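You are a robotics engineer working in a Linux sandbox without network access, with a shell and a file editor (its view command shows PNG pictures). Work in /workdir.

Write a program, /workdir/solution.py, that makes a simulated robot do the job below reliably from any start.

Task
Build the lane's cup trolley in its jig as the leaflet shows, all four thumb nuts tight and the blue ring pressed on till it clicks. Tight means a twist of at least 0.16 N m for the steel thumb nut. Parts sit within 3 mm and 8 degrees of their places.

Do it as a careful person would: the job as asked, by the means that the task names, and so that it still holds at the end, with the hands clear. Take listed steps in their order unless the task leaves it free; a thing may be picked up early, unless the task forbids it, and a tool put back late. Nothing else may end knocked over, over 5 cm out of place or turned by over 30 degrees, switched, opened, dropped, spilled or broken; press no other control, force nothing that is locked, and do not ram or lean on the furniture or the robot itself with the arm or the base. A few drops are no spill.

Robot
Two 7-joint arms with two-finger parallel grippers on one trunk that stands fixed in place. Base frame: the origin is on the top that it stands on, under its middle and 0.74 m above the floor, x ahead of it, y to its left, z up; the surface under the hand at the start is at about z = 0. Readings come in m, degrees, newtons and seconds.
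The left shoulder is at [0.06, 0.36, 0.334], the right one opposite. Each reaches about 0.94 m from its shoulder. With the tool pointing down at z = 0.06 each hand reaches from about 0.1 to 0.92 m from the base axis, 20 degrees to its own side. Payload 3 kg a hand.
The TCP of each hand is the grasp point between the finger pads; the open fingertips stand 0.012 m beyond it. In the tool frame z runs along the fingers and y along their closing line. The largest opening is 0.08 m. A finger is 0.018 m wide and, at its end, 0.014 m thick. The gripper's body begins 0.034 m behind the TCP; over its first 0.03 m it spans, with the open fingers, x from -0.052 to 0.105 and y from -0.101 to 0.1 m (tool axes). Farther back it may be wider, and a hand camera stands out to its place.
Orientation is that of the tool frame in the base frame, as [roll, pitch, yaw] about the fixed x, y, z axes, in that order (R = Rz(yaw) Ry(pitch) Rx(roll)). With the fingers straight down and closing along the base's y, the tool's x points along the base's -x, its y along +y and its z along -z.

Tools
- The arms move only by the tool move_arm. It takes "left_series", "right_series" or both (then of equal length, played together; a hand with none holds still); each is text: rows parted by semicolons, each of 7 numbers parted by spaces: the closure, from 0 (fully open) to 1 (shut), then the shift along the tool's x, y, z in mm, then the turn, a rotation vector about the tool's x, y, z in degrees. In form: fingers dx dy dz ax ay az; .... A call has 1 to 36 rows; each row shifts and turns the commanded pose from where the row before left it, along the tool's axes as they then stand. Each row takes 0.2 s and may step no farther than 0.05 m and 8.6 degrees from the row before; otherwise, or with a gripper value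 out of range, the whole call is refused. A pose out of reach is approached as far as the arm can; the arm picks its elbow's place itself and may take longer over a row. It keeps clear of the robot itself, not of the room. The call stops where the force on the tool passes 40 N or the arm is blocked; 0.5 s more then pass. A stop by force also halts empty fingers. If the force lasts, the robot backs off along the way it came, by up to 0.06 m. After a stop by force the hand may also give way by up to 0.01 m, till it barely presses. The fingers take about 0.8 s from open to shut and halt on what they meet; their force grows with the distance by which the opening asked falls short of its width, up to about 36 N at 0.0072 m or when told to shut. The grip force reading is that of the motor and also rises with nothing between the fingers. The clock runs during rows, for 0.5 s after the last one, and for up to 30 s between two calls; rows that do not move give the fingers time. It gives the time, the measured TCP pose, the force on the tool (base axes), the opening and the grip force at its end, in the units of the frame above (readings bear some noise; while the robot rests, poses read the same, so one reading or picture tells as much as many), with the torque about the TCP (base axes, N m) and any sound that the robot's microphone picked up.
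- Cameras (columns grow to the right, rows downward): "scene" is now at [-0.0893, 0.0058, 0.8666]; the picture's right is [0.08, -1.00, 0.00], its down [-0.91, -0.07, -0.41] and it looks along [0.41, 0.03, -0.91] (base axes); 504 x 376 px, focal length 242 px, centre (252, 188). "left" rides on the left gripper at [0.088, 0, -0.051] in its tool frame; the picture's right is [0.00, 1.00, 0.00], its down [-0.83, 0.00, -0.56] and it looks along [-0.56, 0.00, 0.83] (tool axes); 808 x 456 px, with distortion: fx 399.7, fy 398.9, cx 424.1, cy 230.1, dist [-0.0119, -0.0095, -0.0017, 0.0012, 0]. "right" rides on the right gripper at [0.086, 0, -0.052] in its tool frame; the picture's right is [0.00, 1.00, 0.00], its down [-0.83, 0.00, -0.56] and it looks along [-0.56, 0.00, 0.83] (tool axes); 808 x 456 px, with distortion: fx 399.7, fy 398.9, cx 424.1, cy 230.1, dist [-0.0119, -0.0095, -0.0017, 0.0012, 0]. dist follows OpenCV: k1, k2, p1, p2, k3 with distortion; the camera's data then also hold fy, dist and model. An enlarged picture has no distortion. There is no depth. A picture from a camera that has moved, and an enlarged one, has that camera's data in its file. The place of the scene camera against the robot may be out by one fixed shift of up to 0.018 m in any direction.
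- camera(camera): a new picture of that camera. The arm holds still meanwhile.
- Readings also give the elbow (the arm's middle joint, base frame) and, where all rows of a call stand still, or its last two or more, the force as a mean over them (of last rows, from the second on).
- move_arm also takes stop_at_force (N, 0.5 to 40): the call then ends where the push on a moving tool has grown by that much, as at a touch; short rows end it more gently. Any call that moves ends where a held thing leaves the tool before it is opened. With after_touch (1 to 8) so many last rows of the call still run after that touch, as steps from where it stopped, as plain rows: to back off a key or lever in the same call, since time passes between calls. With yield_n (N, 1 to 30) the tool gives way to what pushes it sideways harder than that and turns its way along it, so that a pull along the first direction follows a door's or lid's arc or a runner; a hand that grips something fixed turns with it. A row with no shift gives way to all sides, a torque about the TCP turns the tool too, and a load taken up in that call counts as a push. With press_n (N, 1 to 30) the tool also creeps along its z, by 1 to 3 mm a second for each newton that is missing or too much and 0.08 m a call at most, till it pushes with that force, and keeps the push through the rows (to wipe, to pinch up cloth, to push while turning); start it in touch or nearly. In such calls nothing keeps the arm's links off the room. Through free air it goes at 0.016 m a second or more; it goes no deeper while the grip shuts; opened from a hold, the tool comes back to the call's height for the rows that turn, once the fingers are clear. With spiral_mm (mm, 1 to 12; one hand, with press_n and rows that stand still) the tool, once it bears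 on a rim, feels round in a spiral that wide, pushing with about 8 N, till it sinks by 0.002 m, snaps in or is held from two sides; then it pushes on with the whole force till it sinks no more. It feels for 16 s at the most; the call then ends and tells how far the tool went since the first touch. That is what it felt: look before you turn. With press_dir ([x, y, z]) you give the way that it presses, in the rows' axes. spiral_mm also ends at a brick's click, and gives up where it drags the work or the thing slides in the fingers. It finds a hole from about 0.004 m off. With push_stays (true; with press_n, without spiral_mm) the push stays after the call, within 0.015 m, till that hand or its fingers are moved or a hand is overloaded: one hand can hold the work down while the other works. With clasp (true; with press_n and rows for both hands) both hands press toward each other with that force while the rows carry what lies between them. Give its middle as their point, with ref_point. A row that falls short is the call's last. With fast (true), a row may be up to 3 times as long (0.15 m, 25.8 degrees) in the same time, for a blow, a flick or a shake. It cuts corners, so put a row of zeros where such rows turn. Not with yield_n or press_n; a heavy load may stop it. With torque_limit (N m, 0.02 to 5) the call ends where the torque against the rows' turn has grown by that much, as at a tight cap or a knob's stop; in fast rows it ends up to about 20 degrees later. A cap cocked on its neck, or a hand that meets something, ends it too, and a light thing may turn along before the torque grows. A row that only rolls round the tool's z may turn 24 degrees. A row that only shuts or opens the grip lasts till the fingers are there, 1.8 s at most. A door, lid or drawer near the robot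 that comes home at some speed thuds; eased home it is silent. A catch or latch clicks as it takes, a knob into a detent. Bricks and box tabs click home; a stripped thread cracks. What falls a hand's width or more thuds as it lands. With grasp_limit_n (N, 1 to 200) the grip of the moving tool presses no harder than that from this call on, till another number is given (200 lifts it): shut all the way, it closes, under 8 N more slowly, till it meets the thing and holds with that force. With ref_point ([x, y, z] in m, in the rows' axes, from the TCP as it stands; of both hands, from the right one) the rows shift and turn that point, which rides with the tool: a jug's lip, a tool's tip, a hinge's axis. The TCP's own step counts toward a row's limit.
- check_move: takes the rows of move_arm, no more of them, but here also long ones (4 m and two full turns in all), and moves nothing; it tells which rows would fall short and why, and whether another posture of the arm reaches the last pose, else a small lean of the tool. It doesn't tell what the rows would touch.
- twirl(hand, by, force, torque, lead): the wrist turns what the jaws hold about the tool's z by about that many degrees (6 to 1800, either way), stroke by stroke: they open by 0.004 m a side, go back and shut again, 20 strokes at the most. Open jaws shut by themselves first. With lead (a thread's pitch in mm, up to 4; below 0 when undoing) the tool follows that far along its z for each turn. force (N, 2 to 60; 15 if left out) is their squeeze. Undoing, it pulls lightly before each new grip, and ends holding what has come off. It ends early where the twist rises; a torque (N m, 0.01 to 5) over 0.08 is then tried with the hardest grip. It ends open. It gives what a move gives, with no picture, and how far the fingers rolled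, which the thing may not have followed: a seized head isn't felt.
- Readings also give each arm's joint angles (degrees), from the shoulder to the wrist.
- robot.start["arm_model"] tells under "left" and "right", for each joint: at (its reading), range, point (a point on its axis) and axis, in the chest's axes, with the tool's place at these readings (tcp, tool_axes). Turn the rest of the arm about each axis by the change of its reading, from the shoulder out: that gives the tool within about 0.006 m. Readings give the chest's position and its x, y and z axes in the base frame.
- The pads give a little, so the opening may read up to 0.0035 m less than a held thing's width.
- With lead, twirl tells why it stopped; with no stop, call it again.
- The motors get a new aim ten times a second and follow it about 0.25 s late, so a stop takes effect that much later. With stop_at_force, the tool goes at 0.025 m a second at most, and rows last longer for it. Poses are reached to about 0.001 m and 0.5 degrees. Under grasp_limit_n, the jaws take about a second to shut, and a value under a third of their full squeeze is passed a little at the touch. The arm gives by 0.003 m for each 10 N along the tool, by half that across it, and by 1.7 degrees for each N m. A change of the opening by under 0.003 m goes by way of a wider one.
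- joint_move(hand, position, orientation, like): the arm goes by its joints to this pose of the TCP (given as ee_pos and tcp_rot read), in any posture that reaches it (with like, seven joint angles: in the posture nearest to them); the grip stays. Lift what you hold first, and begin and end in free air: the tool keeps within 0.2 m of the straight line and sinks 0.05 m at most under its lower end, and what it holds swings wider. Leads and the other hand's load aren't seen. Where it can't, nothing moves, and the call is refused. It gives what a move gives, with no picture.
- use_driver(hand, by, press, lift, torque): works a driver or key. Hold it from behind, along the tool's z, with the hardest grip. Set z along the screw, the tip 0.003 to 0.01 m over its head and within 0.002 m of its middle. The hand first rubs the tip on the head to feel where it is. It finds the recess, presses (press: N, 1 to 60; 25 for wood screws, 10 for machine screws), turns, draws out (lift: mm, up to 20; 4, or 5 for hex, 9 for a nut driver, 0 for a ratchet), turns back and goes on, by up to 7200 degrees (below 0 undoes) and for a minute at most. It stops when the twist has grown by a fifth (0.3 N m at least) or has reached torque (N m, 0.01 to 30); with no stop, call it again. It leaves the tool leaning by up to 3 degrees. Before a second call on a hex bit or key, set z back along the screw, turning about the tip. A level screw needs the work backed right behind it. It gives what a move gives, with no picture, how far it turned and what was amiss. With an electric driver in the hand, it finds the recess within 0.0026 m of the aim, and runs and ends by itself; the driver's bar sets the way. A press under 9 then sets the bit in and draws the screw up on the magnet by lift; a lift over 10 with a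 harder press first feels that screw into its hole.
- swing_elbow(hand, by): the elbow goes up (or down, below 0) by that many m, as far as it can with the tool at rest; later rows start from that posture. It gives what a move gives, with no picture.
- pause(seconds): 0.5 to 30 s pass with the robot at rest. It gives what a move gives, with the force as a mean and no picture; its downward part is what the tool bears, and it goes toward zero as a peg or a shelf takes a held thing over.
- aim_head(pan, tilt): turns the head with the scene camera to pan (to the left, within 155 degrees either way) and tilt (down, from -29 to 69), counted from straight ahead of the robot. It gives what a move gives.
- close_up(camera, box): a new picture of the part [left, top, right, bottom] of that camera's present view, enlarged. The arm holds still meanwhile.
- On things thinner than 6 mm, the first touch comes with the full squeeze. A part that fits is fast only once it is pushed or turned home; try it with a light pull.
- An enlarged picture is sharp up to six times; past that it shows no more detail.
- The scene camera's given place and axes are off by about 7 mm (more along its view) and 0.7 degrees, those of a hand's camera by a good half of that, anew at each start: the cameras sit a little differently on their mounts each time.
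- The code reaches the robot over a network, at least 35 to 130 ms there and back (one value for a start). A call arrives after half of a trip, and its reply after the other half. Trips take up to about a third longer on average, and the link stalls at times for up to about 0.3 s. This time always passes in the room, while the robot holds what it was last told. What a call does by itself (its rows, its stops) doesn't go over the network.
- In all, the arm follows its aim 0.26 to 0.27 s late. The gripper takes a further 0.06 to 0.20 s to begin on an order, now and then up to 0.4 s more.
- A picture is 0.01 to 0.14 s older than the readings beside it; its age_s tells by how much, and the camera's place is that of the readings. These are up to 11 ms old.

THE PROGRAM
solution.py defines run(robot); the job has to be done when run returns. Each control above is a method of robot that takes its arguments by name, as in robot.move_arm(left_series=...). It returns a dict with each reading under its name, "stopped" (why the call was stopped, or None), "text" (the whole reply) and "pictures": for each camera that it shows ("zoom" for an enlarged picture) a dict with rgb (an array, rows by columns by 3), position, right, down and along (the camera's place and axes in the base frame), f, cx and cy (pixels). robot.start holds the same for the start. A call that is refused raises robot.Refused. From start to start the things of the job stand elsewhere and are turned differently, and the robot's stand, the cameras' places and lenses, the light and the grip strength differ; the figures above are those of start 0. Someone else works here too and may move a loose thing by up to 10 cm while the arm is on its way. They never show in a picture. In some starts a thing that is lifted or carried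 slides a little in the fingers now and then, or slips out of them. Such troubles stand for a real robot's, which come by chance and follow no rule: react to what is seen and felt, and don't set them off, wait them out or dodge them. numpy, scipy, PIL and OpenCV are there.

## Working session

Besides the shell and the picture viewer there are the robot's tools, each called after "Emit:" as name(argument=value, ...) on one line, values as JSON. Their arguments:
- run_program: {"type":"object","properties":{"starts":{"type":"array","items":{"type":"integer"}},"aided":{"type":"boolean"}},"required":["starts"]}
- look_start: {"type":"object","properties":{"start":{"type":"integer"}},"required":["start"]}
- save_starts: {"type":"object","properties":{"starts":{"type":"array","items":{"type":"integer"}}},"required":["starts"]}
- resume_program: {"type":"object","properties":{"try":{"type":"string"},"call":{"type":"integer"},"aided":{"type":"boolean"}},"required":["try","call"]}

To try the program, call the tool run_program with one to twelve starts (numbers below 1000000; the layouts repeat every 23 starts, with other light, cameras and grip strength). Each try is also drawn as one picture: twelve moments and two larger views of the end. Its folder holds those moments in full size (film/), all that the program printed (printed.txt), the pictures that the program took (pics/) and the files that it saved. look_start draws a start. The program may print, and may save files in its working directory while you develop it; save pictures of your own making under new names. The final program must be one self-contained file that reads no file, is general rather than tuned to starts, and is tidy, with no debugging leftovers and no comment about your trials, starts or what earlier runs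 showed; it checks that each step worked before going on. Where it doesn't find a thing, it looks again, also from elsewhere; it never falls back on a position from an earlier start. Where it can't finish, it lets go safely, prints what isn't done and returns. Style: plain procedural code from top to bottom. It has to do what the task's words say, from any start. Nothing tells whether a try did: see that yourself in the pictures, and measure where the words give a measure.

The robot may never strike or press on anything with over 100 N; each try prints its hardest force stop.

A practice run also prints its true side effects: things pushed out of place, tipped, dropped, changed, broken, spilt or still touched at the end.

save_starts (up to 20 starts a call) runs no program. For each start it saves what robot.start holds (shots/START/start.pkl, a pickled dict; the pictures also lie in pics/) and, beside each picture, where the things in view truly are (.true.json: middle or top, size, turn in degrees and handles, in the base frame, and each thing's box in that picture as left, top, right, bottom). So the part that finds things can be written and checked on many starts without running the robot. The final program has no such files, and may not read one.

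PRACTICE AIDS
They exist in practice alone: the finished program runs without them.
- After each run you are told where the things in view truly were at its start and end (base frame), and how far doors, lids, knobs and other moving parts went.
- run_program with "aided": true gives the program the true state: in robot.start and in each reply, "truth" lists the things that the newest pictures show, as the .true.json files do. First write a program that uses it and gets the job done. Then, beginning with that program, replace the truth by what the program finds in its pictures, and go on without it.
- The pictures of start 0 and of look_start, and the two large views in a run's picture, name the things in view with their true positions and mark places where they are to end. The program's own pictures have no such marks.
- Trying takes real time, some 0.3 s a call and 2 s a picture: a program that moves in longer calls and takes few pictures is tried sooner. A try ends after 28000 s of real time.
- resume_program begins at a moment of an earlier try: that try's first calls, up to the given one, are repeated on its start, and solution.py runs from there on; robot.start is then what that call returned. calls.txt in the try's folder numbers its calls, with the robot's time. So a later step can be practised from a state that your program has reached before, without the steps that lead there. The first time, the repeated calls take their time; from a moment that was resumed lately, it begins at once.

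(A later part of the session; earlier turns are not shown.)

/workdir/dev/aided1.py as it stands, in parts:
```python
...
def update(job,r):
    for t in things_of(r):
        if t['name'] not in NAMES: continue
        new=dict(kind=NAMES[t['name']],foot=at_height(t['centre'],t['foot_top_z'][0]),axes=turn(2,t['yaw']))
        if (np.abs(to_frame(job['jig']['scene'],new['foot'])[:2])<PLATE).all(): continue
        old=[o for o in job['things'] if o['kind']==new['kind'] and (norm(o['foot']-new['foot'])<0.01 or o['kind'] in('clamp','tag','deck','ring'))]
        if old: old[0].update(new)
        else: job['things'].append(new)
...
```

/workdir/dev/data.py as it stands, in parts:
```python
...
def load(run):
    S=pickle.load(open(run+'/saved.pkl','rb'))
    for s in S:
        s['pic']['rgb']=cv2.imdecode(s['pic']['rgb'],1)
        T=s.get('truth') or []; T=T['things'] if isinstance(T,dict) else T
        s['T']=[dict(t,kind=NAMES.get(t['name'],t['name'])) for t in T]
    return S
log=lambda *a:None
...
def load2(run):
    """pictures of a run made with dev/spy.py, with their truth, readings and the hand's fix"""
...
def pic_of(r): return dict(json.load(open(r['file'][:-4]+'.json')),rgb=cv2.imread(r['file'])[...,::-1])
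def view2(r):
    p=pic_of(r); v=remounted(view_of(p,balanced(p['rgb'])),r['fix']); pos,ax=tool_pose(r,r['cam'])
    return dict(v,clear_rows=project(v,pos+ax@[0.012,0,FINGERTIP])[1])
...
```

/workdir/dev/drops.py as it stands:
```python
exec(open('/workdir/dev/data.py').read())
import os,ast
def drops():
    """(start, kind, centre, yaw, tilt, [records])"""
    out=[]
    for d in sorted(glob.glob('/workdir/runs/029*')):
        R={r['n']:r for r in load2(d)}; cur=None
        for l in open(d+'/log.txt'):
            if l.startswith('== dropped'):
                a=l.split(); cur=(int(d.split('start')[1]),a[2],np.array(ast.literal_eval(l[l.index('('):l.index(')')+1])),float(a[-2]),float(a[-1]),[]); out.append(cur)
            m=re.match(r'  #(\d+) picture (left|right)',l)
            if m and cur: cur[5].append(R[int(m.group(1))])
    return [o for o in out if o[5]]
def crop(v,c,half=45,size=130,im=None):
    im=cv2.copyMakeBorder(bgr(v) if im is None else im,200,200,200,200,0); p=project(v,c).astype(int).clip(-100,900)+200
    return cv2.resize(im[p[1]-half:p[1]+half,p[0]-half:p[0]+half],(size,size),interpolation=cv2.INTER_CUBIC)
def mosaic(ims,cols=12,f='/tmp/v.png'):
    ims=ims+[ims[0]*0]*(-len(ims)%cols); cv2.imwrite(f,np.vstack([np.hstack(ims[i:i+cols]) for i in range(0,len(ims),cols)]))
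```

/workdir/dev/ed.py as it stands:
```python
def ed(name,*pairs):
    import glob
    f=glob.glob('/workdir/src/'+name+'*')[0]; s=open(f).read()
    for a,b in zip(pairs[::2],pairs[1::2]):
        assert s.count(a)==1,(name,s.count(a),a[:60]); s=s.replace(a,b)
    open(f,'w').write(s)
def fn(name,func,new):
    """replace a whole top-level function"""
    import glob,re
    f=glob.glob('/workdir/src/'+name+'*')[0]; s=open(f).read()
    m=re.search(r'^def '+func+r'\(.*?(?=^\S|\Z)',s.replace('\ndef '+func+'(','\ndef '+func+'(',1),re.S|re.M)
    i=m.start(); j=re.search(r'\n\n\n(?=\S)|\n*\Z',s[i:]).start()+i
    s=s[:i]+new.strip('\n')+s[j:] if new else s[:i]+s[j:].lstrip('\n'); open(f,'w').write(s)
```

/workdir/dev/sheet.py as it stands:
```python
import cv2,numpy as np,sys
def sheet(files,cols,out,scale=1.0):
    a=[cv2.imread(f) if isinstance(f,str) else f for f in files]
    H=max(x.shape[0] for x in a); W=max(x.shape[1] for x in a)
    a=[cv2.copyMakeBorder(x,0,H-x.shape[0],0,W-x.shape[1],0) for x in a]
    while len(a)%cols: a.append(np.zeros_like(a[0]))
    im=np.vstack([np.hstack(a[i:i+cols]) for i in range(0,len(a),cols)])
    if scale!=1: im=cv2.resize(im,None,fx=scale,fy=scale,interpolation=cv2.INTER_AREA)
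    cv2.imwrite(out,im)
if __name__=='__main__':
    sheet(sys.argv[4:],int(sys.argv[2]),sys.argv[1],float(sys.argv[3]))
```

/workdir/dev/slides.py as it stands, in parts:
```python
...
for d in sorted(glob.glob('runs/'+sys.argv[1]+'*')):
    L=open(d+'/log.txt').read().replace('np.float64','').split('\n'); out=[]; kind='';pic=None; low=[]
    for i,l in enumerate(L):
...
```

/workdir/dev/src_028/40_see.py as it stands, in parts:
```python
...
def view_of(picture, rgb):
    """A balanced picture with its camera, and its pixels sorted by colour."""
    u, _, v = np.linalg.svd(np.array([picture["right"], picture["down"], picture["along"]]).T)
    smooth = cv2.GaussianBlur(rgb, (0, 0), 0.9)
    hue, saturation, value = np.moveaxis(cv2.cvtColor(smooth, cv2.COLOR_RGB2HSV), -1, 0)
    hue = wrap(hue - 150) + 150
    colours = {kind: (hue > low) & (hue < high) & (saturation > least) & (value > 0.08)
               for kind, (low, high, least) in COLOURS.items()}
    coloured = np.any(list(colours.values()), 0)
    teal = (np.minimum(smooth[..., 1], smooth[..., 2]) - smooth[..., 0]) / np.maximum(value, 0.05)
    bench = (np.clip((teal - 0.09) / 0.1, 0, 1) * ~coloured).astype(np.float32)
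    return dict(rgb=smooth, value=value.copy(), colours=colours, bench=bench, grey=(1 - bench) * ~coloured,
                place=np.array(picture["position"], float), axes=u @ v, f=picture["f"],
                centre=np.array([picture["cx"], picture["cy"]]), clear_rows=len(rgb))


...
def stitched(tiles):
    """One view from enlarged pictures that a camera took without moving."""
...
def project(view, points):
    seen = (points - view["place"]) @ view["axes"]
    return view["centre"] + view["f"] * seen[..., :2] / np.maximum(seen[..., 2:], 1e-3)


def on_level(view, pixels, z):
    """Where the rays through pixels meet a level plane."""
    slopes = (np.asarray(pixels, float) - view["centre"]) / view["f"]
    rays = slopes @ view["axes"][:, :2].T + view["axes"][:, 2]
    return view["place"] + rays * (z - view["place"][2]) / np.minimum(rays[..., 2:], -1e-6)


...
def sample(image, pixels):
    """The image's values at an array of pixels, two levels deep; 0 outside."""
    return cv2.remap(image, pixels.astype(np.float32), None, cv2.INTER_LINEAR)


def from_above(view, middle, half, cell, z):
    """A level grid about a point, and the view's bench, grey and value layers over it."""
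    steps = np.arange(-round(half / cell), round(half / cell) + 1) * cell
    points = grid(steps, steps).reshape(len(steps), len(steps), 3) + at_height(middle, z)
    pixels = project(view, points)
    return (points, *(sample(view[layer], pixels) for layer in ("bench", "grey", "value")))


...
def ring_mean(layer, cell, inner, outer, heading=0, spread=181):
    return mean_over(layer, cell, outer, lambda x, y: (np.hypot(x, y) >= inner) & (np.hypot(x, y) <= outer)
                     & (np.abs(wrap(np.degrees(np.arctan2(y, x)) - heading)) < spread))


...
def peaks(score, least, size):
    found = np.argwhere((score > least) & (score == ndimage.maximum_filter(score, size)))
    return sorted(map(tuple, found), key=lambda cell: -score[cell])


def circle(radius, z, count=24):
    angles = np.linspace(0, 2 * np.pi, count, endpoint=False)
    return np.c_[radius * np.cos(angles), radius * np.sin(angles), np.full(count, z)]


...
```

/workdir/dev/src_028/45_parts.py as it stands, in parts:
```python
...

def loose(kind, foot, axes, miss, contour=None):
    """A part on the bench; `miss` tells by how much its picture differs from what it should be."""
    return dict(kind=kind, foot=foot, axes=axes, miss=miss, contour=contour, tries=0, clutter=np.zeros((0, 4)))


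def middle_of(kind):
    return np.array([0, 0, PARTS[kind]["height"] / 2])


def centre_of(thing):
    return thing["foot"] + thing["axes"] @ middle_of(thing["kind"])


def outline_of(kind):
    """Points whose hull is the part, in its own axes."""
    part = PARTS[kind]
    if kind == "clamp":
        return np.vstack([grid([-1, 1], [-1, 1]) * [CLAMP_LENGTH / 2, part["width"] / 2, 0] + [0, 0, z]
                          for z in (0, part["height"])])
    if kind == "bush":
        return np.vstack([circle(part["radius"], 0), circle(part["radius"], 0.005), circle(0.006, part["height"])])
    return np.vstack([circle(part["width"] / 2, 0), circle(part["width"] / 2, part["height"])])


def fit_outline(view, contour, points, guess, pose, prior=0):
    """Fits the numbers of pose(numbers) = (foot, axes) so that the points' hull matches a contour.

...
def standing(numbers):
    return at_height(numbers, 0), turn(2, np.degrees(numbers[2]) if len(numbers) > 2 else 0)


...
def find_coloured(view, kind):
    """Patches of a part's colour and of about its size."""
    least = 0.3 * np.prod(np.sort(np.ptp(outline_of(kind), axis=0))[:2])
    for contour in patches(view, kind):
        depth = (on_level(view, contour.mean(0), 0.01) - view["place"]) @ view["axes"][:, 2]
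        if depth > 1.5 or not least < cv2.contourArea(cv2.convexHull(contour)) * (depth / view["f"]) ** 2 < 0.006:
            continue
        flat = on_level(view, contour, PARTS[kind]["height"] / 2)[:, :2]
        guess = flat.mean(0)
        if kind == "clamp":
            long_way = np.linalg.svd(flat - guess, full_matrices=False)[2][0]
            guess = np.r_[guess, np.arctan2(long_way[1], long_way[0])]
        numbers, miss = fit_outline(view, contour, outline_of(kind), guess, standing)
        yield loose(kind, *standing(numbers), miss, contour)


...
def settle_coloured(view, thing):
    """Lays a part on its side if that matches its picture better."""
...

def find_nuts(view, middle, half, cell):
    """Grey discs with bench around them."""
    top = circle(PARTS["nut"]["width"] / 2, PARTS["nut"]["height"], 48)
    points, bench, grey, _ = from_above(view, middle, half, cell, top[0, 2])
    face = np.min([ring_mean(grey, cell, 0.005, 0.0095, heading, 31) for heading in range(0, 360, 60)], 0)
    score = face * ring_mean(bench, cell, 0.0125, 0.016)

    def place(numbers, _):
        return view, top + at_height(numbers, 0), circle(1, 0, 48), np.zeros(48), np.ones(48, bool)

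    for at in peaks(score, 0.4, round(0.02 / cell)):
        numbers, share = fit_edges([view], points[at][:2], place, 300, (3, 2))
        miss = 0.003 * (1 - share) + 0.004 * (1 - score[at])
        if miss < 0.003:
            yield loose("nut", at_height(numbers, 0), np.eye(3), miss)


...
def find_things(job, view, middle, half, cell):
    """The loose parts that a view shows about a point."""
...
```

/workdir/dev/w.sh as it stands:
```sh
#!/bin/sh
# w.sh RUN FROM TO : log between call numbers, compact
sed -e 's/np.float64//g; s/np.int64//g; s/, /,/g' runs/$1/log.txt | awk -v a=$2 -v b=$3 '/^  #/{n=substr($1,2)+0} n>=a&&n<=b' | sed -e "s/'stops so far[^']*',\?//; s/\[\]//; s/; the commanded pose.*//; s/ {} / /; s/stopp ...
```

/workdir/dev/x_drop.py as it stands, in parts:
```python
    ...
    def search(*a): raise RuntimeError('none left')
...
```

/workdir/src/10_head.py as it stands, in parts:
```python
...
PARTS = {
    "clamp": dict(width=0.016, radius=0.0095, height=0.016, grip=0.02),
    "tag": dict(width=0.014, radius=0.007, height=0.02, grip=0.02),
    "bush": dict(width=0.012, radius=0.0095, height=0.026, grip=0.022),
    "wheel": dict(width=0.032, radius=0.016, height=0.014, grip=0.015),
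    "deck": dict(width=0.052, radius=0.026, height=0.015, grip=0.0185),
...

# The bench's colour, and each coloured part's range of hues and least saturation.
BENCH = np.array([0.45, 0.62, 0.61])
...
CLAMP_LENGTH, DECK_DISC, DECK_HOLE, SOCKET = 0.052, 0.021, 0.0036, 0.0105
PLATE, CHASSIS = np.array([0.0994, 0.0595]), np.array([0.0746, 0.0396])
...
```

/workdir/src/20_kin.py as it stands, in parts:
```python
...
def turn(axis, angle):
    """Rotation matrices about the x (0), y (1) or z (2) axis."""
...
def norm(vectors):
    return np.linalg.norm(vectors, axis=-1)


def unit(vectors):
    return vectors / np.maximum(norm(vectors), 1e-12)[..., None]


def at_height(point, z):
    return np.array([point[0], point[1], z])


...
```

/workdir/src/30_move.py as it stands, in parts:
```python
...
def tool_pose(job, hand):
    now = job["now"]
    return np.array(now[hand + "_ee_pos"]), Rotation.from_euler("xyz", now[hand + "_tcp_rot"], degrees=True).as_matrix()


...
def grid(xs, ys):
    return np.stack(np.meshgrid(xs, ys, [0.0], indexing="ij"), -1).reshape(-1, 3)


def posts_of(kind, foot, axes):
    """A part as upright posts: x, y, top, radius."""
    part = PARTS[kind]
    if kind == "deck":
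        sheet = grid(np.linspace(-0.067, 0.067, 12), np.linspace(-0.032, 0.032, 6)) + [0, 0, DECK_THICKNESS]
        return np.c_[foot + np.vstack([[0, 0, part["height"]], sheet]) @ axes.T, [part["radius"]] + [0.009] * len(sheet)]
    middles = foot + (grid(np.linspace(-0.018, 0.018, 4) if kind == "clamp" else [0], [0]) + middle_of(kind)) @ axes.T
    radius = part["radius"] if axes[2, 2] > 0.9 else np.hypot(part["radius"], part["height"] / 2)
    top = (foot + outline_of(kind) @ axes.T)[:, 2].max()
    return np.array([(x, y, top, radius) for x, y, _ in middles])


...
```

View /tmp/v.png

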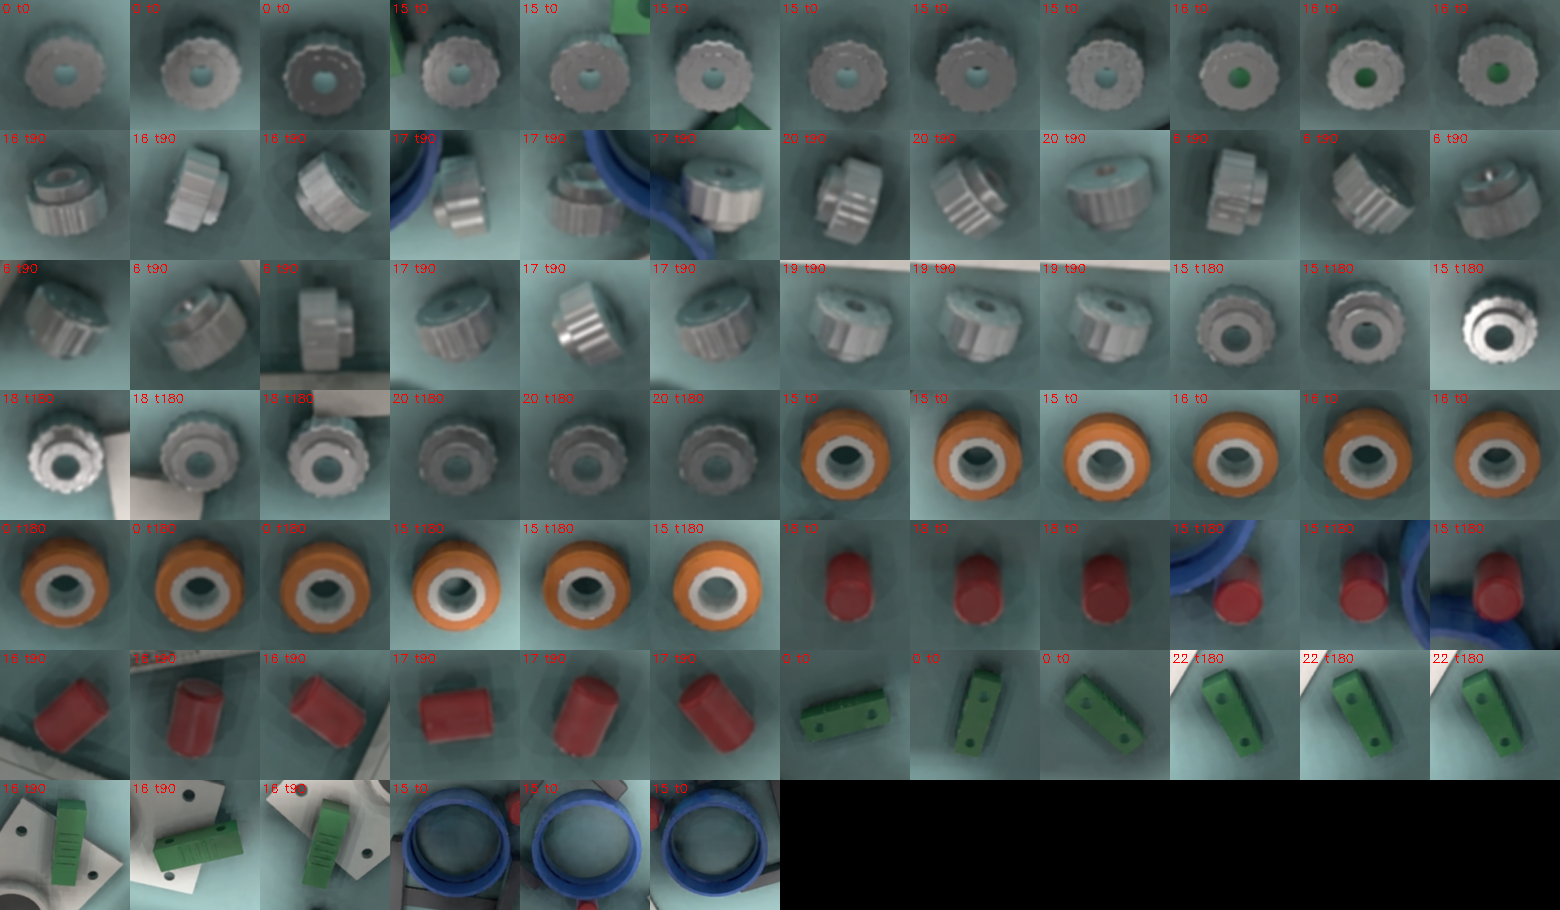

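```bash
cd /workdir; dev/w.sh 029_start21 143 144 | grep '#' | cut -c1-130; dev/w.sh 029_start25 176 177 | grep '#' | cut -c1-130
cat > /tmp/a.py <<'EOF'
exec(open('dev/drops.py').read())
import collections
D=drops(); C=collections.Counter()
for s,kind,c,yaw,tilt,rs in D:
    if kind in('nut','deck'): continue
    for r in rs:
        v=view2(r); X=[t for t in find_coloured(v,kind) if norm((t['foot']-c)[:2])<.02]
        if not X: C[kind,tilt,'none']+=1; continue
        t=X[0]; settle_coloured(v,t); ok=(t['axes'][2,2]<.7)==(45<tilt<135); e=norm((centre_of(t)-c)[:2])
        C[kind,45<tilt<135,'ok' if ok and e<.003 else 'off' if ok else 'WRONG']+=1
for k in sorted(C,key=str): print(k,C[k])
EOF
time python3 /tmp/a.py
```

```text
  #143 m 230.7 l [0.4572,0.0103,0.0216] [179.9,0.0,135.0] F [-1.1,0.0,0.1] T 0.01 w 0.0108 35.1 
  #144 m 232.9 l [0.4572,0.0101,0.1242] [179.9,0.0,135.0] F [-0.4,0.1,0.2] T 0.0 w 0.0 23.9 ['stop 6 (left) held thing left the to
  #176 j 283.9 l [0.2674,-0.2942,0.2586] [-166.9,17.1,132.6] F [-0.6,0.2,-0.1] T 0.01 w 0.0307 21.3  
  #177 j 286.0 l [0.2869,-0.3359,0.1267] [179.9,-3.7,150.0] F [-0.5,-0.5,-0.1] T 0.04 w 0.0 16.8  ['heard: thud','stopped (left) h
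('bush', False, 'off') 2
('bush', False, 'ok') 32
('bush', True, 'ok') 37
('clamp', False, 'ok') 25
('clamp', True, 'off') 2
('clamp', True, 'ok') 1
('ring', False, 'off') 1
('ring', False, 'ok') 28
('tag', False, 'ok') 9
('tag', True, 'ok') 18
('wheel', False, 'WRONG') 2
('wheel', False, 'off') 1
('wheel', False, 'ok') 58
real	1m16.202s
user	1m14.184s
sys	0m1.746s
```

```bash
cd /workdir; cat > /tmp/e.py <<'EOF'
exec(open('/workdir/dev/ed.py').read())
ed('10','''# The bench's colour,''','''# The round parts: their cylinders from the foot up (radius, from, to), the bore's radius at the foot and
# at the top, and the tilts at which they can come to rest.
SHAPES = {
    "tag": ([(0.007, 0, 0.02)], (0, 0), (0, 90)),
    "bush": ([(0.0095, 0, 0.005), (0.006, 0.005, 0.026)], (0.0035, 0.0035), (0, 99.5, 180)),
    "wheel": ([(0.016, 0, 0.014)], (0.0105, 0.0105), (0, 90)),
    "nut": ([(0.007, 0, 0.004), (0.011, 0.004, 0.014)], (0.004, 0.0033), (0, 47, 90, 180)),
    "ring": ([(0.0305, 0, 0.022)], (0.025, 0.028), (0, 90)),
}

# The bench's colour,''')
fn('45','outline_of','''
def outline_of(kind):
    """Points whose hull is the part, in its own axes."""
    if kind in SHAPES:
        return np.vstack([circle(radius, z) for radius, *ends in SHAPES[kind][0] for z in ends])
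    half = CHASSIS if kind == "deck" else (CLAMP_LENGTH / 2, PARTS[kind]["width"] / 2)
    return np.vstack([grid([-1, 1], [-1, 1]) * [*half, 0] + [0, 0, z] for z in (0, PARTS[kind]["height"])])


def resting(kind, spot, axes):
    """The foot of a part that rests with its middle over a spot."""
    return spot - at_height(axes @ middle_of(kind), (outline_of(kind) @ axes[2]).min())
''')
fn('45','settle_coloured','''
def drawing(view, kind, foot, axes, half):
    """A round part as the camera would see it, as a square of numbers for its kinds of surface."""
    cylinders, bores, _ = SHAPES[kind]
    eye = (view["place"] - foot) @ axes
    corner = project(view, foot + axes @ middle_of(kind)) - half

    def paint(canvas, points, label):
        if len(points) > 2:
            pixels = np.round((project(view, foot + points @ axes.T) - corner) * 16).astype(np.int32)
            cv2.fillConvexPoly(canvas, cv2.convexHull(pixels), label, shift=4)

    canvas, beyond = np.zeros((2, 2 * half + 1, 2 * half + 1), np.uint8)
    near = int(eye[2] > middle_of(kind)[2])
    normals = circle(1, 0, 48) @ axes.T
    sight = unit(view["place"] - foot)
    mirrors_sky = (normals @ sight > 0) & (2 * (normals @ sight) * normals[:, 2] > sight[2])
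    for radius, *ends in cylinders if near else cylinders[::-1]:
        rims = np.array([circle(radius, z, 48) for z in ends])
        paint(canvas, rims.reshape(-1, 3), 1)
        paint(canvas, rims[:, mirrors_sky].reshape(-1, 3), 2)
        paint(canvas, rims[near], 3)
    paint(canvas, circle(bores[near], near * PARTS[kind]["height"]), 4)
    paint(beyond, circle(bores[1 - near], (1 - near) * PARTS[kind]["height"]), 1)
    return np.where((canvas == 4) & (beyond == 1) & (kind == "ring"), 0, canvas)


def match_drawing(view, layers, kind, spot, axes, middle):
    """Slides a part's drawing over the picture; gives how much of it the drawing explains at best, and the foot there."""
    foot = resting(kind, spot, axes)
    centre = foot + axes @ middle_of(kind)
    scale = view["f"] / ((spot - view["place"]) @ view["axes"][:, 2])
    half, play = round(1.3 * scale * norm(outline_of(kind) - middle_of(kind)).max()), round(0.014 * scale)
    window = np.dstack([cv2.getRectSubPix(layer, (2 * (half + play) + 1,) * 2, tuple(middle.tolist())) for layer in layers])
    window -= window.mean((0, 1))
    labels = drawing(view, kind, foot, axes, half)
    explained, whole = 0, 0
    for label in np.unique(labels)[1:]:
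        mask = (labels == label).astype(np.float32)
        sums = np.dstack([cv2.matchTemplate(layer.copy(), mask, cv2.TM_CCORR) for layer in np.moveaxis(window, -1, 0)])
        explained, whole = explained + (sums ** 2).sum(-1) / mask.sum(), whole + sums
    explained = explained + (whole ** 2).sum(-1) / (window[..., 0].size - np.count_nonzero(labels))
    peak = ndimage.label(explained > 0.97 * explained.max())[0]
    peak = (peak == peak.flat[explained.argmax()]) * (explained - 0.97 * explained.max())
    pixel = middle + np.array(ndimage.center_of_mass(peak))[::-1] - play
    return explained.max() / scale ** 2, foot + on_level(view, pixel, centre[2]) - centre


def pose_matches(view, thing):
    kind, spot = thing["kind"], at_height(centre_of(thing), thing.get("level", 0))
    layers = [view["grey"], view["value"]] if kind == "nut" else [view["colours"][kind].astype(np.float32)]
    middle = project(view, spot + middle_of(kind))
    matches = []
    for tilt in SHAPES[kind][2]:
        for heading in range(0, 360, 15) if tilt % 180 else [0]:
            axes = turn(2, heading) @ turn(0, tilt)
            matches.append((*match_drawing(view, layers, kind, spot, axes, middle), axes, tilt))
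    return matches
''')
EOF
python3 /tmp/e.py; cat > /tmp/a.py <<'EOF'
exec(open('dev/drops.py').read())
import collections,time
D=drops(); out=[]; rng=np.random.default_rng(0); t0=time.time()
for s,kind,c,yaw,tilt,rs in D:
    if kind not in SHAPES or (kind in('wheel','ring') and s>17): continue
    for r in rs:
        v=view2(r); t=loose(kind,at_height(c+rng.normal(0,.003,3),0),np.eye(3),0)
        M=pose_matches(v,t); best={}
        for e,foot,axes,tl in M:
            if e>best.get(tl,(0,))[0]: best[tl]=(e,foot,axes)
        out.append((s,r['n'],kind,c,tilt,best))
pickle.dump(out,open('/tmp/m.pkl','wb')); print((time.time()-t0)/len(out))
EOF
python3 /tmp/a.py; cat > /tmp/b.py <<'EOF'
exec(open('dev/drops.py').read())
import collections
O=pickle.load(open('/tmp/m.pkl','rb')); G=collections.defaultdict(list)
for s,n,kind,c,tilt,best in O:
    if kind in('wheel','tag') and tilt==180: tilt=0
    tt=min(best,key=lambda t:abs(t-tilt)); e,foot,axes=best[tt]; rival=max((t for t in best if t!=tt),key=lambda t:best[t][0])
    G[kind,tt].append((e/best[rival][0],rival,norm((foot+axes@middle_of(kind)-c)[:2])*1000,e*1e6,s,n))
for k in sorted(G):
    X=sorted(G[k]); print(k,len(X),'ratio',[f'{x[0]:.2f}v{x[1]:.0f}' for x in X[:6]],'med',round(X[len(X)//2][0],2),'err',np.percentile([x[2] for x in X],[50,90,100]).round(1),'e',np.percentile([x[3] for x in X],[0,10,50,100]).round())
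EOF
python3 /tmp/b.py
```

```text
0.5325941945531686
('bush', 0) 34 ratio ['1.09v100', '1.12v100', '1.12v100', '1.12v100', '1.12v100', '1.13v100'] med 1.18 err [0.7 1.7 3.2] e [289. 301. 319. 382.]
('bush', 99.5) 37 ratio ['1.09v0', '1.21v0', '1.21v0', '1.27v180', '1.28v180', '1.32v180'] med 1.47 err [0.9 1.3 1.9] e [288. 317. 342. 376.]
('nut', 0) 41 ratio ['0.51v47', '0.89v47', '0.96v47', '0.97v47', '0.98v47', '0.99v47'] med 1.03 err [ 0.8  1.5 17. ] e [ 28. 244. 309. 335.]
('nut', 90) 18 ratio ['0.93v47', '0.94v47', '0.97v47', '1.01v47', '1.04v0', '1.04v47'] med 1.09 err [ 1.6  3.7 21.9] e [129. 135. 211. 261.]
('nut', 180) 7 ratio ['0.85v47', '0.88v0', '0.95v47', '0.98v0', '0.99v0', '0.99v0'] med 0.98 err [ 0.7 16.1 16.2] e [177. 195. 252. 282.]
('ring', 0) 13 ratio ['1.60v90', '1.89v90', '2.03v90', '2.10v90', '2.10v90', '2.24v90'] med 2.29 err [0.8 2.3 3. ] e [1055. 1063. 1162. 1328.]
('tag', 0) 9 ratio ['1.00v90', '1.00v90', '1.00v90', '1.00v90', '1.01v90', '1.01v90'] med 1.01 err [0.8 1.2 1.4] e [155. 170. 211. 219.]
('tag', 90) 18 ratio ['0.98v0', '1.01v0', '1.05v0', '1.06v0', '1.11v0', '1.11v0'] med 1.49 err [1.3 1.9 1.9] e [218. 234. 246. 258.]
('wheel', 0) 26 ratio ['1.45v90', '1.51v90', '1.51v90', '1.53v90', '1.56v90', '1.56v90'] med 1.61 err [1.1 2.6 3.3] e [399. 423. 460. 512.]
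```

```bash
cd /workdir; cat > /tmp/e.py <<'EOF'
exec(open('/workdir/dev/ed.py').read())
fn('45','drawing','''
def drawing(view, kind, foot, axes, half):
    """A round part as the camera would see it, with a number for each kind of surface and for the ground round it."""
    cylinders, bores, _ = SHAPES[kind]
    corner = project(view, foot + axes @ middle_of(kind)) - half

    def paint(canvas, points, label):
        if len(points) > 2:
            pixels = np.round((project(view, foot + points @ axes.T) - corner) * 16).astype(np.int32)
            cv2.fillConvexPoly(canvas, cv2.convexHull(pixels), label, shift=4)

    canvas, beyond = np.zeros((2, 2 * half + 1, 2 * half + 1), np.uint8)
    cv2.circle(canvas, (half, half), half, 1, -1)
    sight, normals = unit(view["place"] - foot - axes @ middle_of(kind)), circle(1, 0, 48) @ axes.T
    near = int(sight @ axes[:, 2] > 0)
    mirrors_ceiling = (normals @ sight > 0) & (2 * (normals @ sight) * normals[:, 2] > sight[2])
    for radius, *ends in cylinders if near else cylinders[::-1]:
        rims = np.array([circle(radius, z, 48) for z in ends])
        paint(canvas, rims.reshape(-1, 3), 2)
        paint(canvas, rims[:, mirrors_ceiling].reshape(-1, 3), 3)
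        paint(canvas, rims[near], 4)
    paint(canvas, circle(bores[near], near * PARTS[kind]["height"]), 5)
    paint(beyond, circle(bores[1 - near], (1 - near) * PARTS[kind]["height"]), 1)
    return np.where((canvas == 5) & (beyond == 1), 1, canvas)
''')
fn('45','match_drawing','''
def match_drawing(view, layers, kind, spots, axes):
    """The share of the picture's contrast that a part's drawing explains, with the part at each of a grid of spots."""
    spot = spots.mean((0, 1))
    foot = resting(kind, spot, axes)
    centres = project(view, spots + foot + axes @ middle_of(kind) - spot)
    middle = centres.mean((0, 1)).round()
    scale = view["f"] / ((spot - view["place"]) @ view["axes"][:, 2])
    half = round(scale * (norm(outline_of(kind) - middle_of(kind)).max() + 0.004))
    play = int(np.abs(centres - middle).max()) + 2
    windows = [cv2.getRectSubPix(layer, (2 * (half + play) + 1,) * 2, tuple(middle.tolist())) for layer in layers]
    labels = drawing(view, kind, foot, axes, half)

    def total(window, mask):
        return cv2.matchTemplate(window, mask.astype(np.float32), cv2.TM_CCORR)

    masks = [labels == label for label in np.unique(labels)[1:]]
    sums = np.array([[total(window, mask) for window in windows] for mask in masks])
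    even = (sums.sum(0) ** 2).sum(0) / np.count_nonzero(labels)
    explained = sum((part ** 2).sum(0) / mask.sum() for part, mask in zip(sums, masks)) - even
    contrast = total(sum(window ** 2 for window in windows), labels > 0) - even
    return sample((explained / (contrast + 0.003 * labels.size)).astype(np.float32), centres - middle + play)
''')
fn('45','pose_matches','''
def pose_matches(views, thing, LAY):
    kind, spot = thing["kind"], at_height(centre_of(thing), thing.get("level", 0))
    layers = [LAY(view) if kind == "nut" else [view["colours"][kind].astype(np.float32)] for view in views]
    steps = np.arange(-0.012, 0.0121, 0.0004)
    spots = spot + grid(steps, steps).reshape(len(steps), len(steps), 3)
    matches = []
    for tilt in SHAPES[kind][2]:
        for heading in range(0, 360, 15) if tilt % 180 else [0]:
            axes = turn(2, heading) @ turn(0, tilt)
            shares = [match_drawing(view, seen, kind, spots, axes) for view, seen in zip(views, layers)]
            matches.append((np.array(shares), spots, axes, tilt))
    return matches
''')
EOF
python3 /tmp/e.py; cat > /tmp/a.py <<'EOF'
exec(open('dev/drops.py').read())
import collections,time,itertools
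cv2.setNumThreads(1)
LAYS={'gv':lambda v:[v['grey'].astype(np.float32),v['value']],'g3v':lambda v:[v['grey'].astype(np.float32),3*v['value']],'rt':lambda v:[3*v['rgb'][...,0].copy(),8*(v['rgb'][...,1]-v['rgb'][...,0])]}
D=drops(); rng=np.random.default_rng(0); G=collections.defaultdict(list)
for s,kind,c,yaw,tilt,rs in D:
    if kind not in sys.argv[1].split(',') or (kind in('wheel','ring') and s>17): continue
    V=[view2(r) for r in rs]; t=loose(kind,at_height(c+rng.normal(0,.003,3),0),np.eye(3),0)
    if kind in('wheel','tag') and tilt==180: tilt=0
    for name in (sys.argv[2].split(',') if kind=='nut' else ['gv']):
        M=pose_matches(V,t,LAYS[name])
        for k in (1,2):
          for sel in itertools.combinations(range(len(V)),k):
            best={}
            for sh,spots,axes,tl in M:
                m=sh[list(sel)].mean(0); at=np.unravel_index(m.argmax(),m.shape)
                if m[at]>best.get(tl,(0,))[0]: best[tl]=(m[at],spots[at])
            tt=min(best,key=lambda t:abs(t-tilt)); e,p=best[tt]; rival=max((t for t in best if t!=tt),key=lambda t:best[t][0])
            G[kind,name,k,tt].append((e-best[rival][0],rival,norm((p-c)[:2])*1000,e,s,c[2]))
for k in sorted(G):
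    X=sorted(G[k]); print(*k,len(X),[f'{x[0]:.2f}v{x[1]:.0f}s{x[4]}' for x in X[:4]],'med %.2f'%X[len(X)//2][0],'err',np.percentile([x[2] for x in X],[50,90,100]).round(1),'e',np.percentile([x[3] for x in X],[0,10,50]).round(2))
EOF
(python3 /tmp/a.py nut gv,g3v,rt > /tmp/o1 & python3 /tmp/a.py bush,tag,wheel,ring gv > /tmp/o2; wait); cat /tmp/o1 /tmp/o2
```

```text
nut g3v 1 0 41 ['-0.07v47s18', '-0.07v47s18', '-0.07v47s6', '-0.03v47s6'] med 0.04 err [0.9 1.6 3.5] e [0.38 0.74 0.82]
nut g3v 1 90 18 ['-0.00v47s6', '0.01v47s17', '0.02v47s6', '0.02v47s6'] med 0.07 err [1.2 2.8 3.3] e [0.47 0.58 0.66]
nut g3v 1 180 7 ['-0.06v0s18', '-0.01v47s15', '0.00v47s18', '0.00v0s18'] med 0.00 err [0.7 1.1 1.3] e [0.41 0.44 0.56]
nut g3v 2 0 37 ['-0.08v47s18', '-0.00v47s18', '0.01v47s18', '0.10v47s22'] med 0.14 err [0.8 1.4 3. ] e [0.33 0.71 0.79]
nut g3v 2 90 16 ['0.07v47s6', '0.08v47s17', '0.09v47s20', '0.10v47s6'] med 0.14 err [1.3 2.6 3.2] e [0.45 0.56 0.7 ]
nut g3v 2 180 6 ['0.01v0s18', '0.01v0s18', '0.04v47s18', '0.10v0s15'] med 0.10 err [0.5 0.8 1. ] e [0.42 0.42 0.54]
nut gv 1 0 41 ['-0.09v47s18', '-0.07v47s6', '-0.05v47s6', '-0.04v47s21'] med 0.04 err [0.9 1.7 3.5] e [0.5  0.81 0.86]
nut gv 1 90 18 ['-0.03v47s6', '-0.01v47s17', '0.01v47s6', '0.02v47s20'] med 0.08 err [1.4 2.7 4.2] e [0.59 0.7  0.78]
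nut gv 1 180 7 ['-0.10v0s18', '-0.09v47s18', '-0.03v0s18', '-0.03v0s15'] med -0.03 err [0.8 1.1 1.3] e [0.47 0.49 0.64]
nut gv 2 0 37 ['-0.03v47s18', '-0.02v47s18', '0.01v47s18', '0.10v90s16'] med 0.15 err [0.8 1.4 2.8] e [0.32 0.79 0.83]
nut gv 2 90 16 ['0.05v47s20', '0.08v47s16', '0.09v47s6', '0.10v47s6'] med 0.19 err [1.3 2.2 2.8] e [0.65 0.68 0.76]
nut gv 2 180 6 ['-0.03v47s18', '-0.01v47s18', '0.01v0s18', '0.07v0s15'] med 0.07 err [0.5 0.9 1. ] e [0.48 0.48 0.6 ]
nut rt 1 0 41 ['-0.10v47s18', '-0.09v47s21', '-0.08v47s15', '-0.06v47s18'] med 0.07 err [0.9 1.6 3.9] e [0.34 0.62 0.76]
nut rt 1 90 18 ['-0.01v47s17', '-0.01v47s6', '0.00v47s17', '0.00v47s6'] med 0.08 err [ 1.6  3.2 12.1] e [0.39 0.39 0.64]
nut rt 1 180 7 ['-0.07v0s18', '-0.00v47s18', '0.01v47s15', '0.01v0s20'] med 0.01 err [0.9 1.1 1.4] e [0.32 0.42 0.56]
nut rt 2 0 37 ['-0.09v47s18', '0.00v47s18', '0.03v47s18', '0.07v47s22'] med 0.15 err [0.9 1.4 3.3] e [0.33 0.57 0.74]
nut rt 2 90 16 ['0.00v47s17', '0.02v47s6', '0.03v47s6', '0.09v47s6'] med 0.11 err [1.3 2.8 3.4] e [0.35 0.48 0.63]
nut rt 2 180 6 ['0.01v47s18', '0.03v0s18', '0.05v47s18', '0.08v0s15'] med 0.08 err [0.9 1.  1. ] e [0.36 0.38 0.53]
bush gv 1 0 34 ['0.10v180s6', '0.10v180s25', '0.11v180s17', '0.11v180s6'] med 0.15 err [0.9 1.9 3.4] e [0.8  0.81 0.84]
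bush gv 1 99.5 37 ['0.08v0s18', '0.10v180s21', '0.13v180s22', '0.14v180s16'] med 0.35 err [0.8 1.6 2. ] e [0.74 0.78 0.82]
bush gv 2 0 33 ['0.07v180s18', '0.08v180s18', '0.12v180s18', '0.29v100s6'] med 0.32 err [0.8 1.3 2.2] e [0.66 0.79 0.82]
bush gv 2 99.5 36 ['0.26v0s18', '0.30v0s21', '0.31v0s18', '0.33v0s21'] med 0.41 err [0.9 1.2 1.6] e [0.75 0.77 0.8 ]
ring gv 1 0 13 ['0.32v90s17', '0.33v90s6', '0.37v90s17', '0.38v90s15'] med 0.43 err [1.2 2.6 2.8] e [0.58 0.59 0.67]
ring gv 2 0 12 ['0.29v90s6', '0.37v90s6', '0.38v90s6', '0.41v90s17'] med 0.48 err [0.6 1.5 2.1] e [0.5  0.56 0.65]
tag gv 1 0 9 ['-0.01v90s15', '-0.00v90s18', '-0.00v90s21', '0.00v90s18'] med 0.00 err [1.1 1.5 1.8] e [0.73 0.73 0.78]
tag gv 1 90 18 ['-0.02v0s19', '-0.02v0s19', '0.04v0s20', '0.07v0s25'] med 0.29 err [1.3 1.8 2. ] e [0.77 0.78 0.81]
tag gv 2 0 7 ['0.04v90s15', '0.12v90s21', '0.16v90s15', '0.16v90s15'] med 0.16 err [1.  1.2 1.5] e [0.69 0.71 0.77]
tag gv 2 90 18 ['0.11v0s19', '0.23v0s19', '0.23v0s19', '0.25v0s16'] med 0.29 err [1.2 1.7 2. ] e [0.75 0.76 0.8 ]
wheel gv 1 0 26 ['0.26v90s17', '0.31v90s16', '0.32v90s15', '0.32v90s0'] med 0.41 err [1.3 2.5 3.3] e [0.65 0.68 0.76]
wheel gv 2 0 24 ['0.17v90s17', '0.23v90s6', '0.24v90s6', '0.27v90s17'] med 0.43 err [0.8 1.6 2.5] e [0.53 0.56 0.7 ]
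```

```bash
cd /workdir
cat > /tmp/e.py <<'EOF'
exec(open('/workdir/dev/ed.py').read())
ed('45','''    return dict(kind=kind, foot=foot, axes=axes, miss=miss, contour=contour, tries=0, clutter=np.zeros((0, 4)))''',
'''    return dict(kind=kind, foot=foot, axes=axes, miss=miss, level=0.0, tries=0, clutter=np.zeros((0, 4)))''',
'def loose(kind, foot, axes, miss, contour=None):','def loose(kind, foot, axes, miss):','*standing(numbers), miss, contour)','*standing(numbers), miss)',
'''    spot = spots.mean((0, 1))
    foot = resting(kind, spot, axes)''','''    spot = spots[:spots.shape[1]].mean((0, 1))
    foot = resting(kind, spot, axes)''')
fn('45','pose_matches','''
def settle_round(views, thing):
    """Gives a round part the resting pose that explains the views best.

    Tells how much of their contrast that explains, and by how much it beats the other tilts.
    """
    kind = thing["kind"]
    layers = [[view["grey"], 3 * view["value"]] if kind == "nut" else [view["colours"][kind].astype(np.float32)]
              for view in views]
    steps = np.arange(-0.012, 0.0121, 0.0004)
    flat = at_height(centre_of(thing), thing["level"]) + grid(steps, steps).reshape(len(steps), len(steps), 3)
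    rises = (0, -0.004, -0.008, 0.005, 0.01, 0.015) if len(views) > 1 else (0,)
    spots = np.vstack([flat + [0, 0, rise] for rise in rises if thing["level"] + rise > -0.001])
    matches = []
    for tilt in SHAPES[kind][2]:
        for heading in range(0, 360, 15) if tilt % 180 else [0]:
            axes = turn(2, heading) @ turn(0, tilt)
            share = np.mean([match_drawing(view, seen, kind, spots, axes) for view, seen in zip(views, layers)], 0)
            share -= 0.04 * (spots[..., 2] != thing["level"]) + 0.03 * (tilt == 47)
            best = spots.reshape(-1, 3)[share.argmax()]
            near = (share > share.max() - 0.015) & (norm(spots - best) < 0.002)
            matches.append((share.max(), tilt, spots[near].mean(0), axes))
    upright = matches[0]
    share, tilt, spot, axes = max(matches, key=lambda match: match[0])
    if len(views) == 1 and share < upright[0] + 0.1:
        share, tilt, spot, axes = upright
    thing.update(foot=resting(kind, spot, axes), axes=axes, level=spot[2])
    log('   settled', kind, len(views), tilt, spot, share, max(match[0] for match in matches if match[1] != tilt))  # dev
    return share, share - max(match[0] for match in matches if match[1] != tilt)
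''')
fn('45','find_nuts','''
def find_nuts(view, middle, half, cell):
    """Grey spots with bench around them; a round one is the likelier to be a nut."""
    points, bench, grey, _ = from_above(view, middle, half, cell, PARTS["nut"]["height"])
    disc = np.min([ring_mean(grey, cell, 0.005, 0.0095, heading, 31) for heading in range(0, 360, 60)], 0)
    sides = np.sort([ring_mean(bench, cell, 0.0135, 0.017, heading, 23) for heading in range(0, 360, 45)], 0)
    score = np.maximum(disc, 0.7 * ring_mean(grey, cell, 0, 0.0065)) * (sides.mean(0) + sides[0] / 2) / 1.5
    for at in peaks(score, 0.33, round(0.024 / cell)):
        yield loose("nut", at_height(points[at], 0), np.eye(3), 0.004 * (1 - score[at]))
''')
ed('40','grey=(1 - bench) * ~coloured,','grey=(1 - bench) * ~coloured,')
EOF
python3 /tmp/e.py; cat > /tmp/a.py <<'EOF'
exec(open('dev/data.py').read())
import ast
cv2.setNumThreads(1)
# scene views of 029: nut candidates
for d in sorted(glob.glob('runs/029*')):
    R=load2(d); L=open(d+'/log.txt').read().replace('np.float64','')
    w=re.search(r'^work \S+ (.*)',L,re.M).group(1); a=[float(x) for x in re.findall(r'-?\d+\.\d+(?:e-?\d+)?',w)]
    S=[r for r in R if r['cam']=='scene']
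    T0=[t for t in S[0]['T']+S[1]['T']+S[4]['T'] if t['kind']=='chassis'][0]; sh=at_height(T0['centre'],0)-at_height(a[:2],0)
    job=dict(jig=(*T0['centre'][:2],a[5]),leaflet=(a[3]+sh[0],a[4]+sh[1],a[5]),shoulder={'right':np.array([.06,-.36,.334]),'left':np.array([.06,.36,.334])})
    line=d[-7:]
    for X in (S[:6],S[-6:]):
        v=stitched([pic_of(r) for r in X]); v['place']=v['place']+sh
        T=np.array(list({tuple(t['centre']) for r in X for t in r['T'] if t['kind']=='nut'})).reshape(-1,3)
        N=[t for t in find_things(job,v,np.array([.4,0,0]),.56,.001) if t['kind']=='nut']
        hit=[round(t['miss']*1000,1) for t in N if len(T) and norm((T-t['foot'])[:,:2]).min()<.015]; fp=[(round(t['miss']*1000,1),*t['foot'][:2].round(2).tolist()) for t in N if not(len(T) and norm((T-t['foot'])[:,:2]).min()<.015)]
        line+=f" | {len(hit)}/{len(T)} {hit} fp {len(fp)} {fp[:2]}"
    print(line.replace('np.float32','').replace('np.float64','').replace(', ',','))
EOF
python3 /tmp/a.py > /tmp/o1 2>&1 &
cat > /tmp/b.py <<'EOF'
exec(open('dev/data.py').read())
import collections
cv2.setNumThreads(1); G=collections.defaultdict(list)
for s in (3,5,7,9,10,11,12):
    for r in load2(f'runs/028_start{s}'):
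        if not r['tag'].startswith('hover') or r['tag'][6:] not in SHAPES: continue
        kind=r['tag'][6:]; pos,ax=tool_pose(r,r['cam']); v=view2(r)
        T=[t for t in r['T'] if t['kind']==kind and norm((t['centre']-pos)[:2])<.02 and t['tilt']==0]
        if not T or ax[2,2]>-.99: continue
        c=np.array(T[0]['centre']); X=[t for t in (find_nuts(v,at_height(c,0),.04,.0005) if kind=='nut' else find_coloured(v,kind)) if norm((t['foot']-c)[:2])<.015]
        if not X: print('none',s,r['n'],kind); continue
        t=X[0]; e0=at_height(t['foot']-c,0)@ax; sh,mg=settle_round([v],t); e1=at_height(t['foot']-c,0)@ax
        G[kind].append([*e0[:2]*1000,*e1[:2]*1000,sh,mg,t['axes'][2,2]])
for k,X in G.items():
    X=np.array(X); print(k,len(X),'mean',X[:,:4].mean(0).round(2),'sd',X[:,:4].std(0).round(2),'share min',X[:,4].min().round(2),'margin min',X[:,5].min().round(2),'not upright',(X[:,6]<.9).sum())
EOF
python3 /tmp/b.py; wait; cat /tmp/o1
```

```text
tag 7 mean [-0.09  0.15  0.63  0.14] sd [0.43 0.56 0.65 0.51] share min 0.77 margin min -0.03 not upright 0
bush 28 mean [-0.17  0.   -0.6  -0.01] sd [0.41 0.59 0.45 0.57] share min 0.69 margin min 0.02 not upright 0
wheel 28 mean [-0.02  0.09  0.39  0.07] sd [0.59 0.52 0.51 0.52] share min 0.53 margin min 0.18 not upright 0
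nut 36 mean [ 0.67 -0.03  0.61  0.1 ] sd [0.92 0.78 0.55 0.54] share min 0.73 margin min -0.02 not upright 0
ring 5 mean [-0.42  0.03 -0.33  0.02] sd [0.59 0.22 0.69 0.21] share min 0.6 margin min 0.34 not upright 0
Traceback (most recent call last):
  File "/tmp/a.py", line 9, in <module>
    T0=[t for t in S[0]['T']+S[1]['T']+S[4]['T'] if t['kind']=='chassis'][0]; sh=at_height(T0['centre'],0)-at_height(a[:2],0)
       ~~~~~~~~~~~~~~~~~~~~~~~~~~~~~~~~~~~~~~~~~~~~~~~~~~~~~~~~~~~~~~~~~~^^^
IndexError: list index out of range
```

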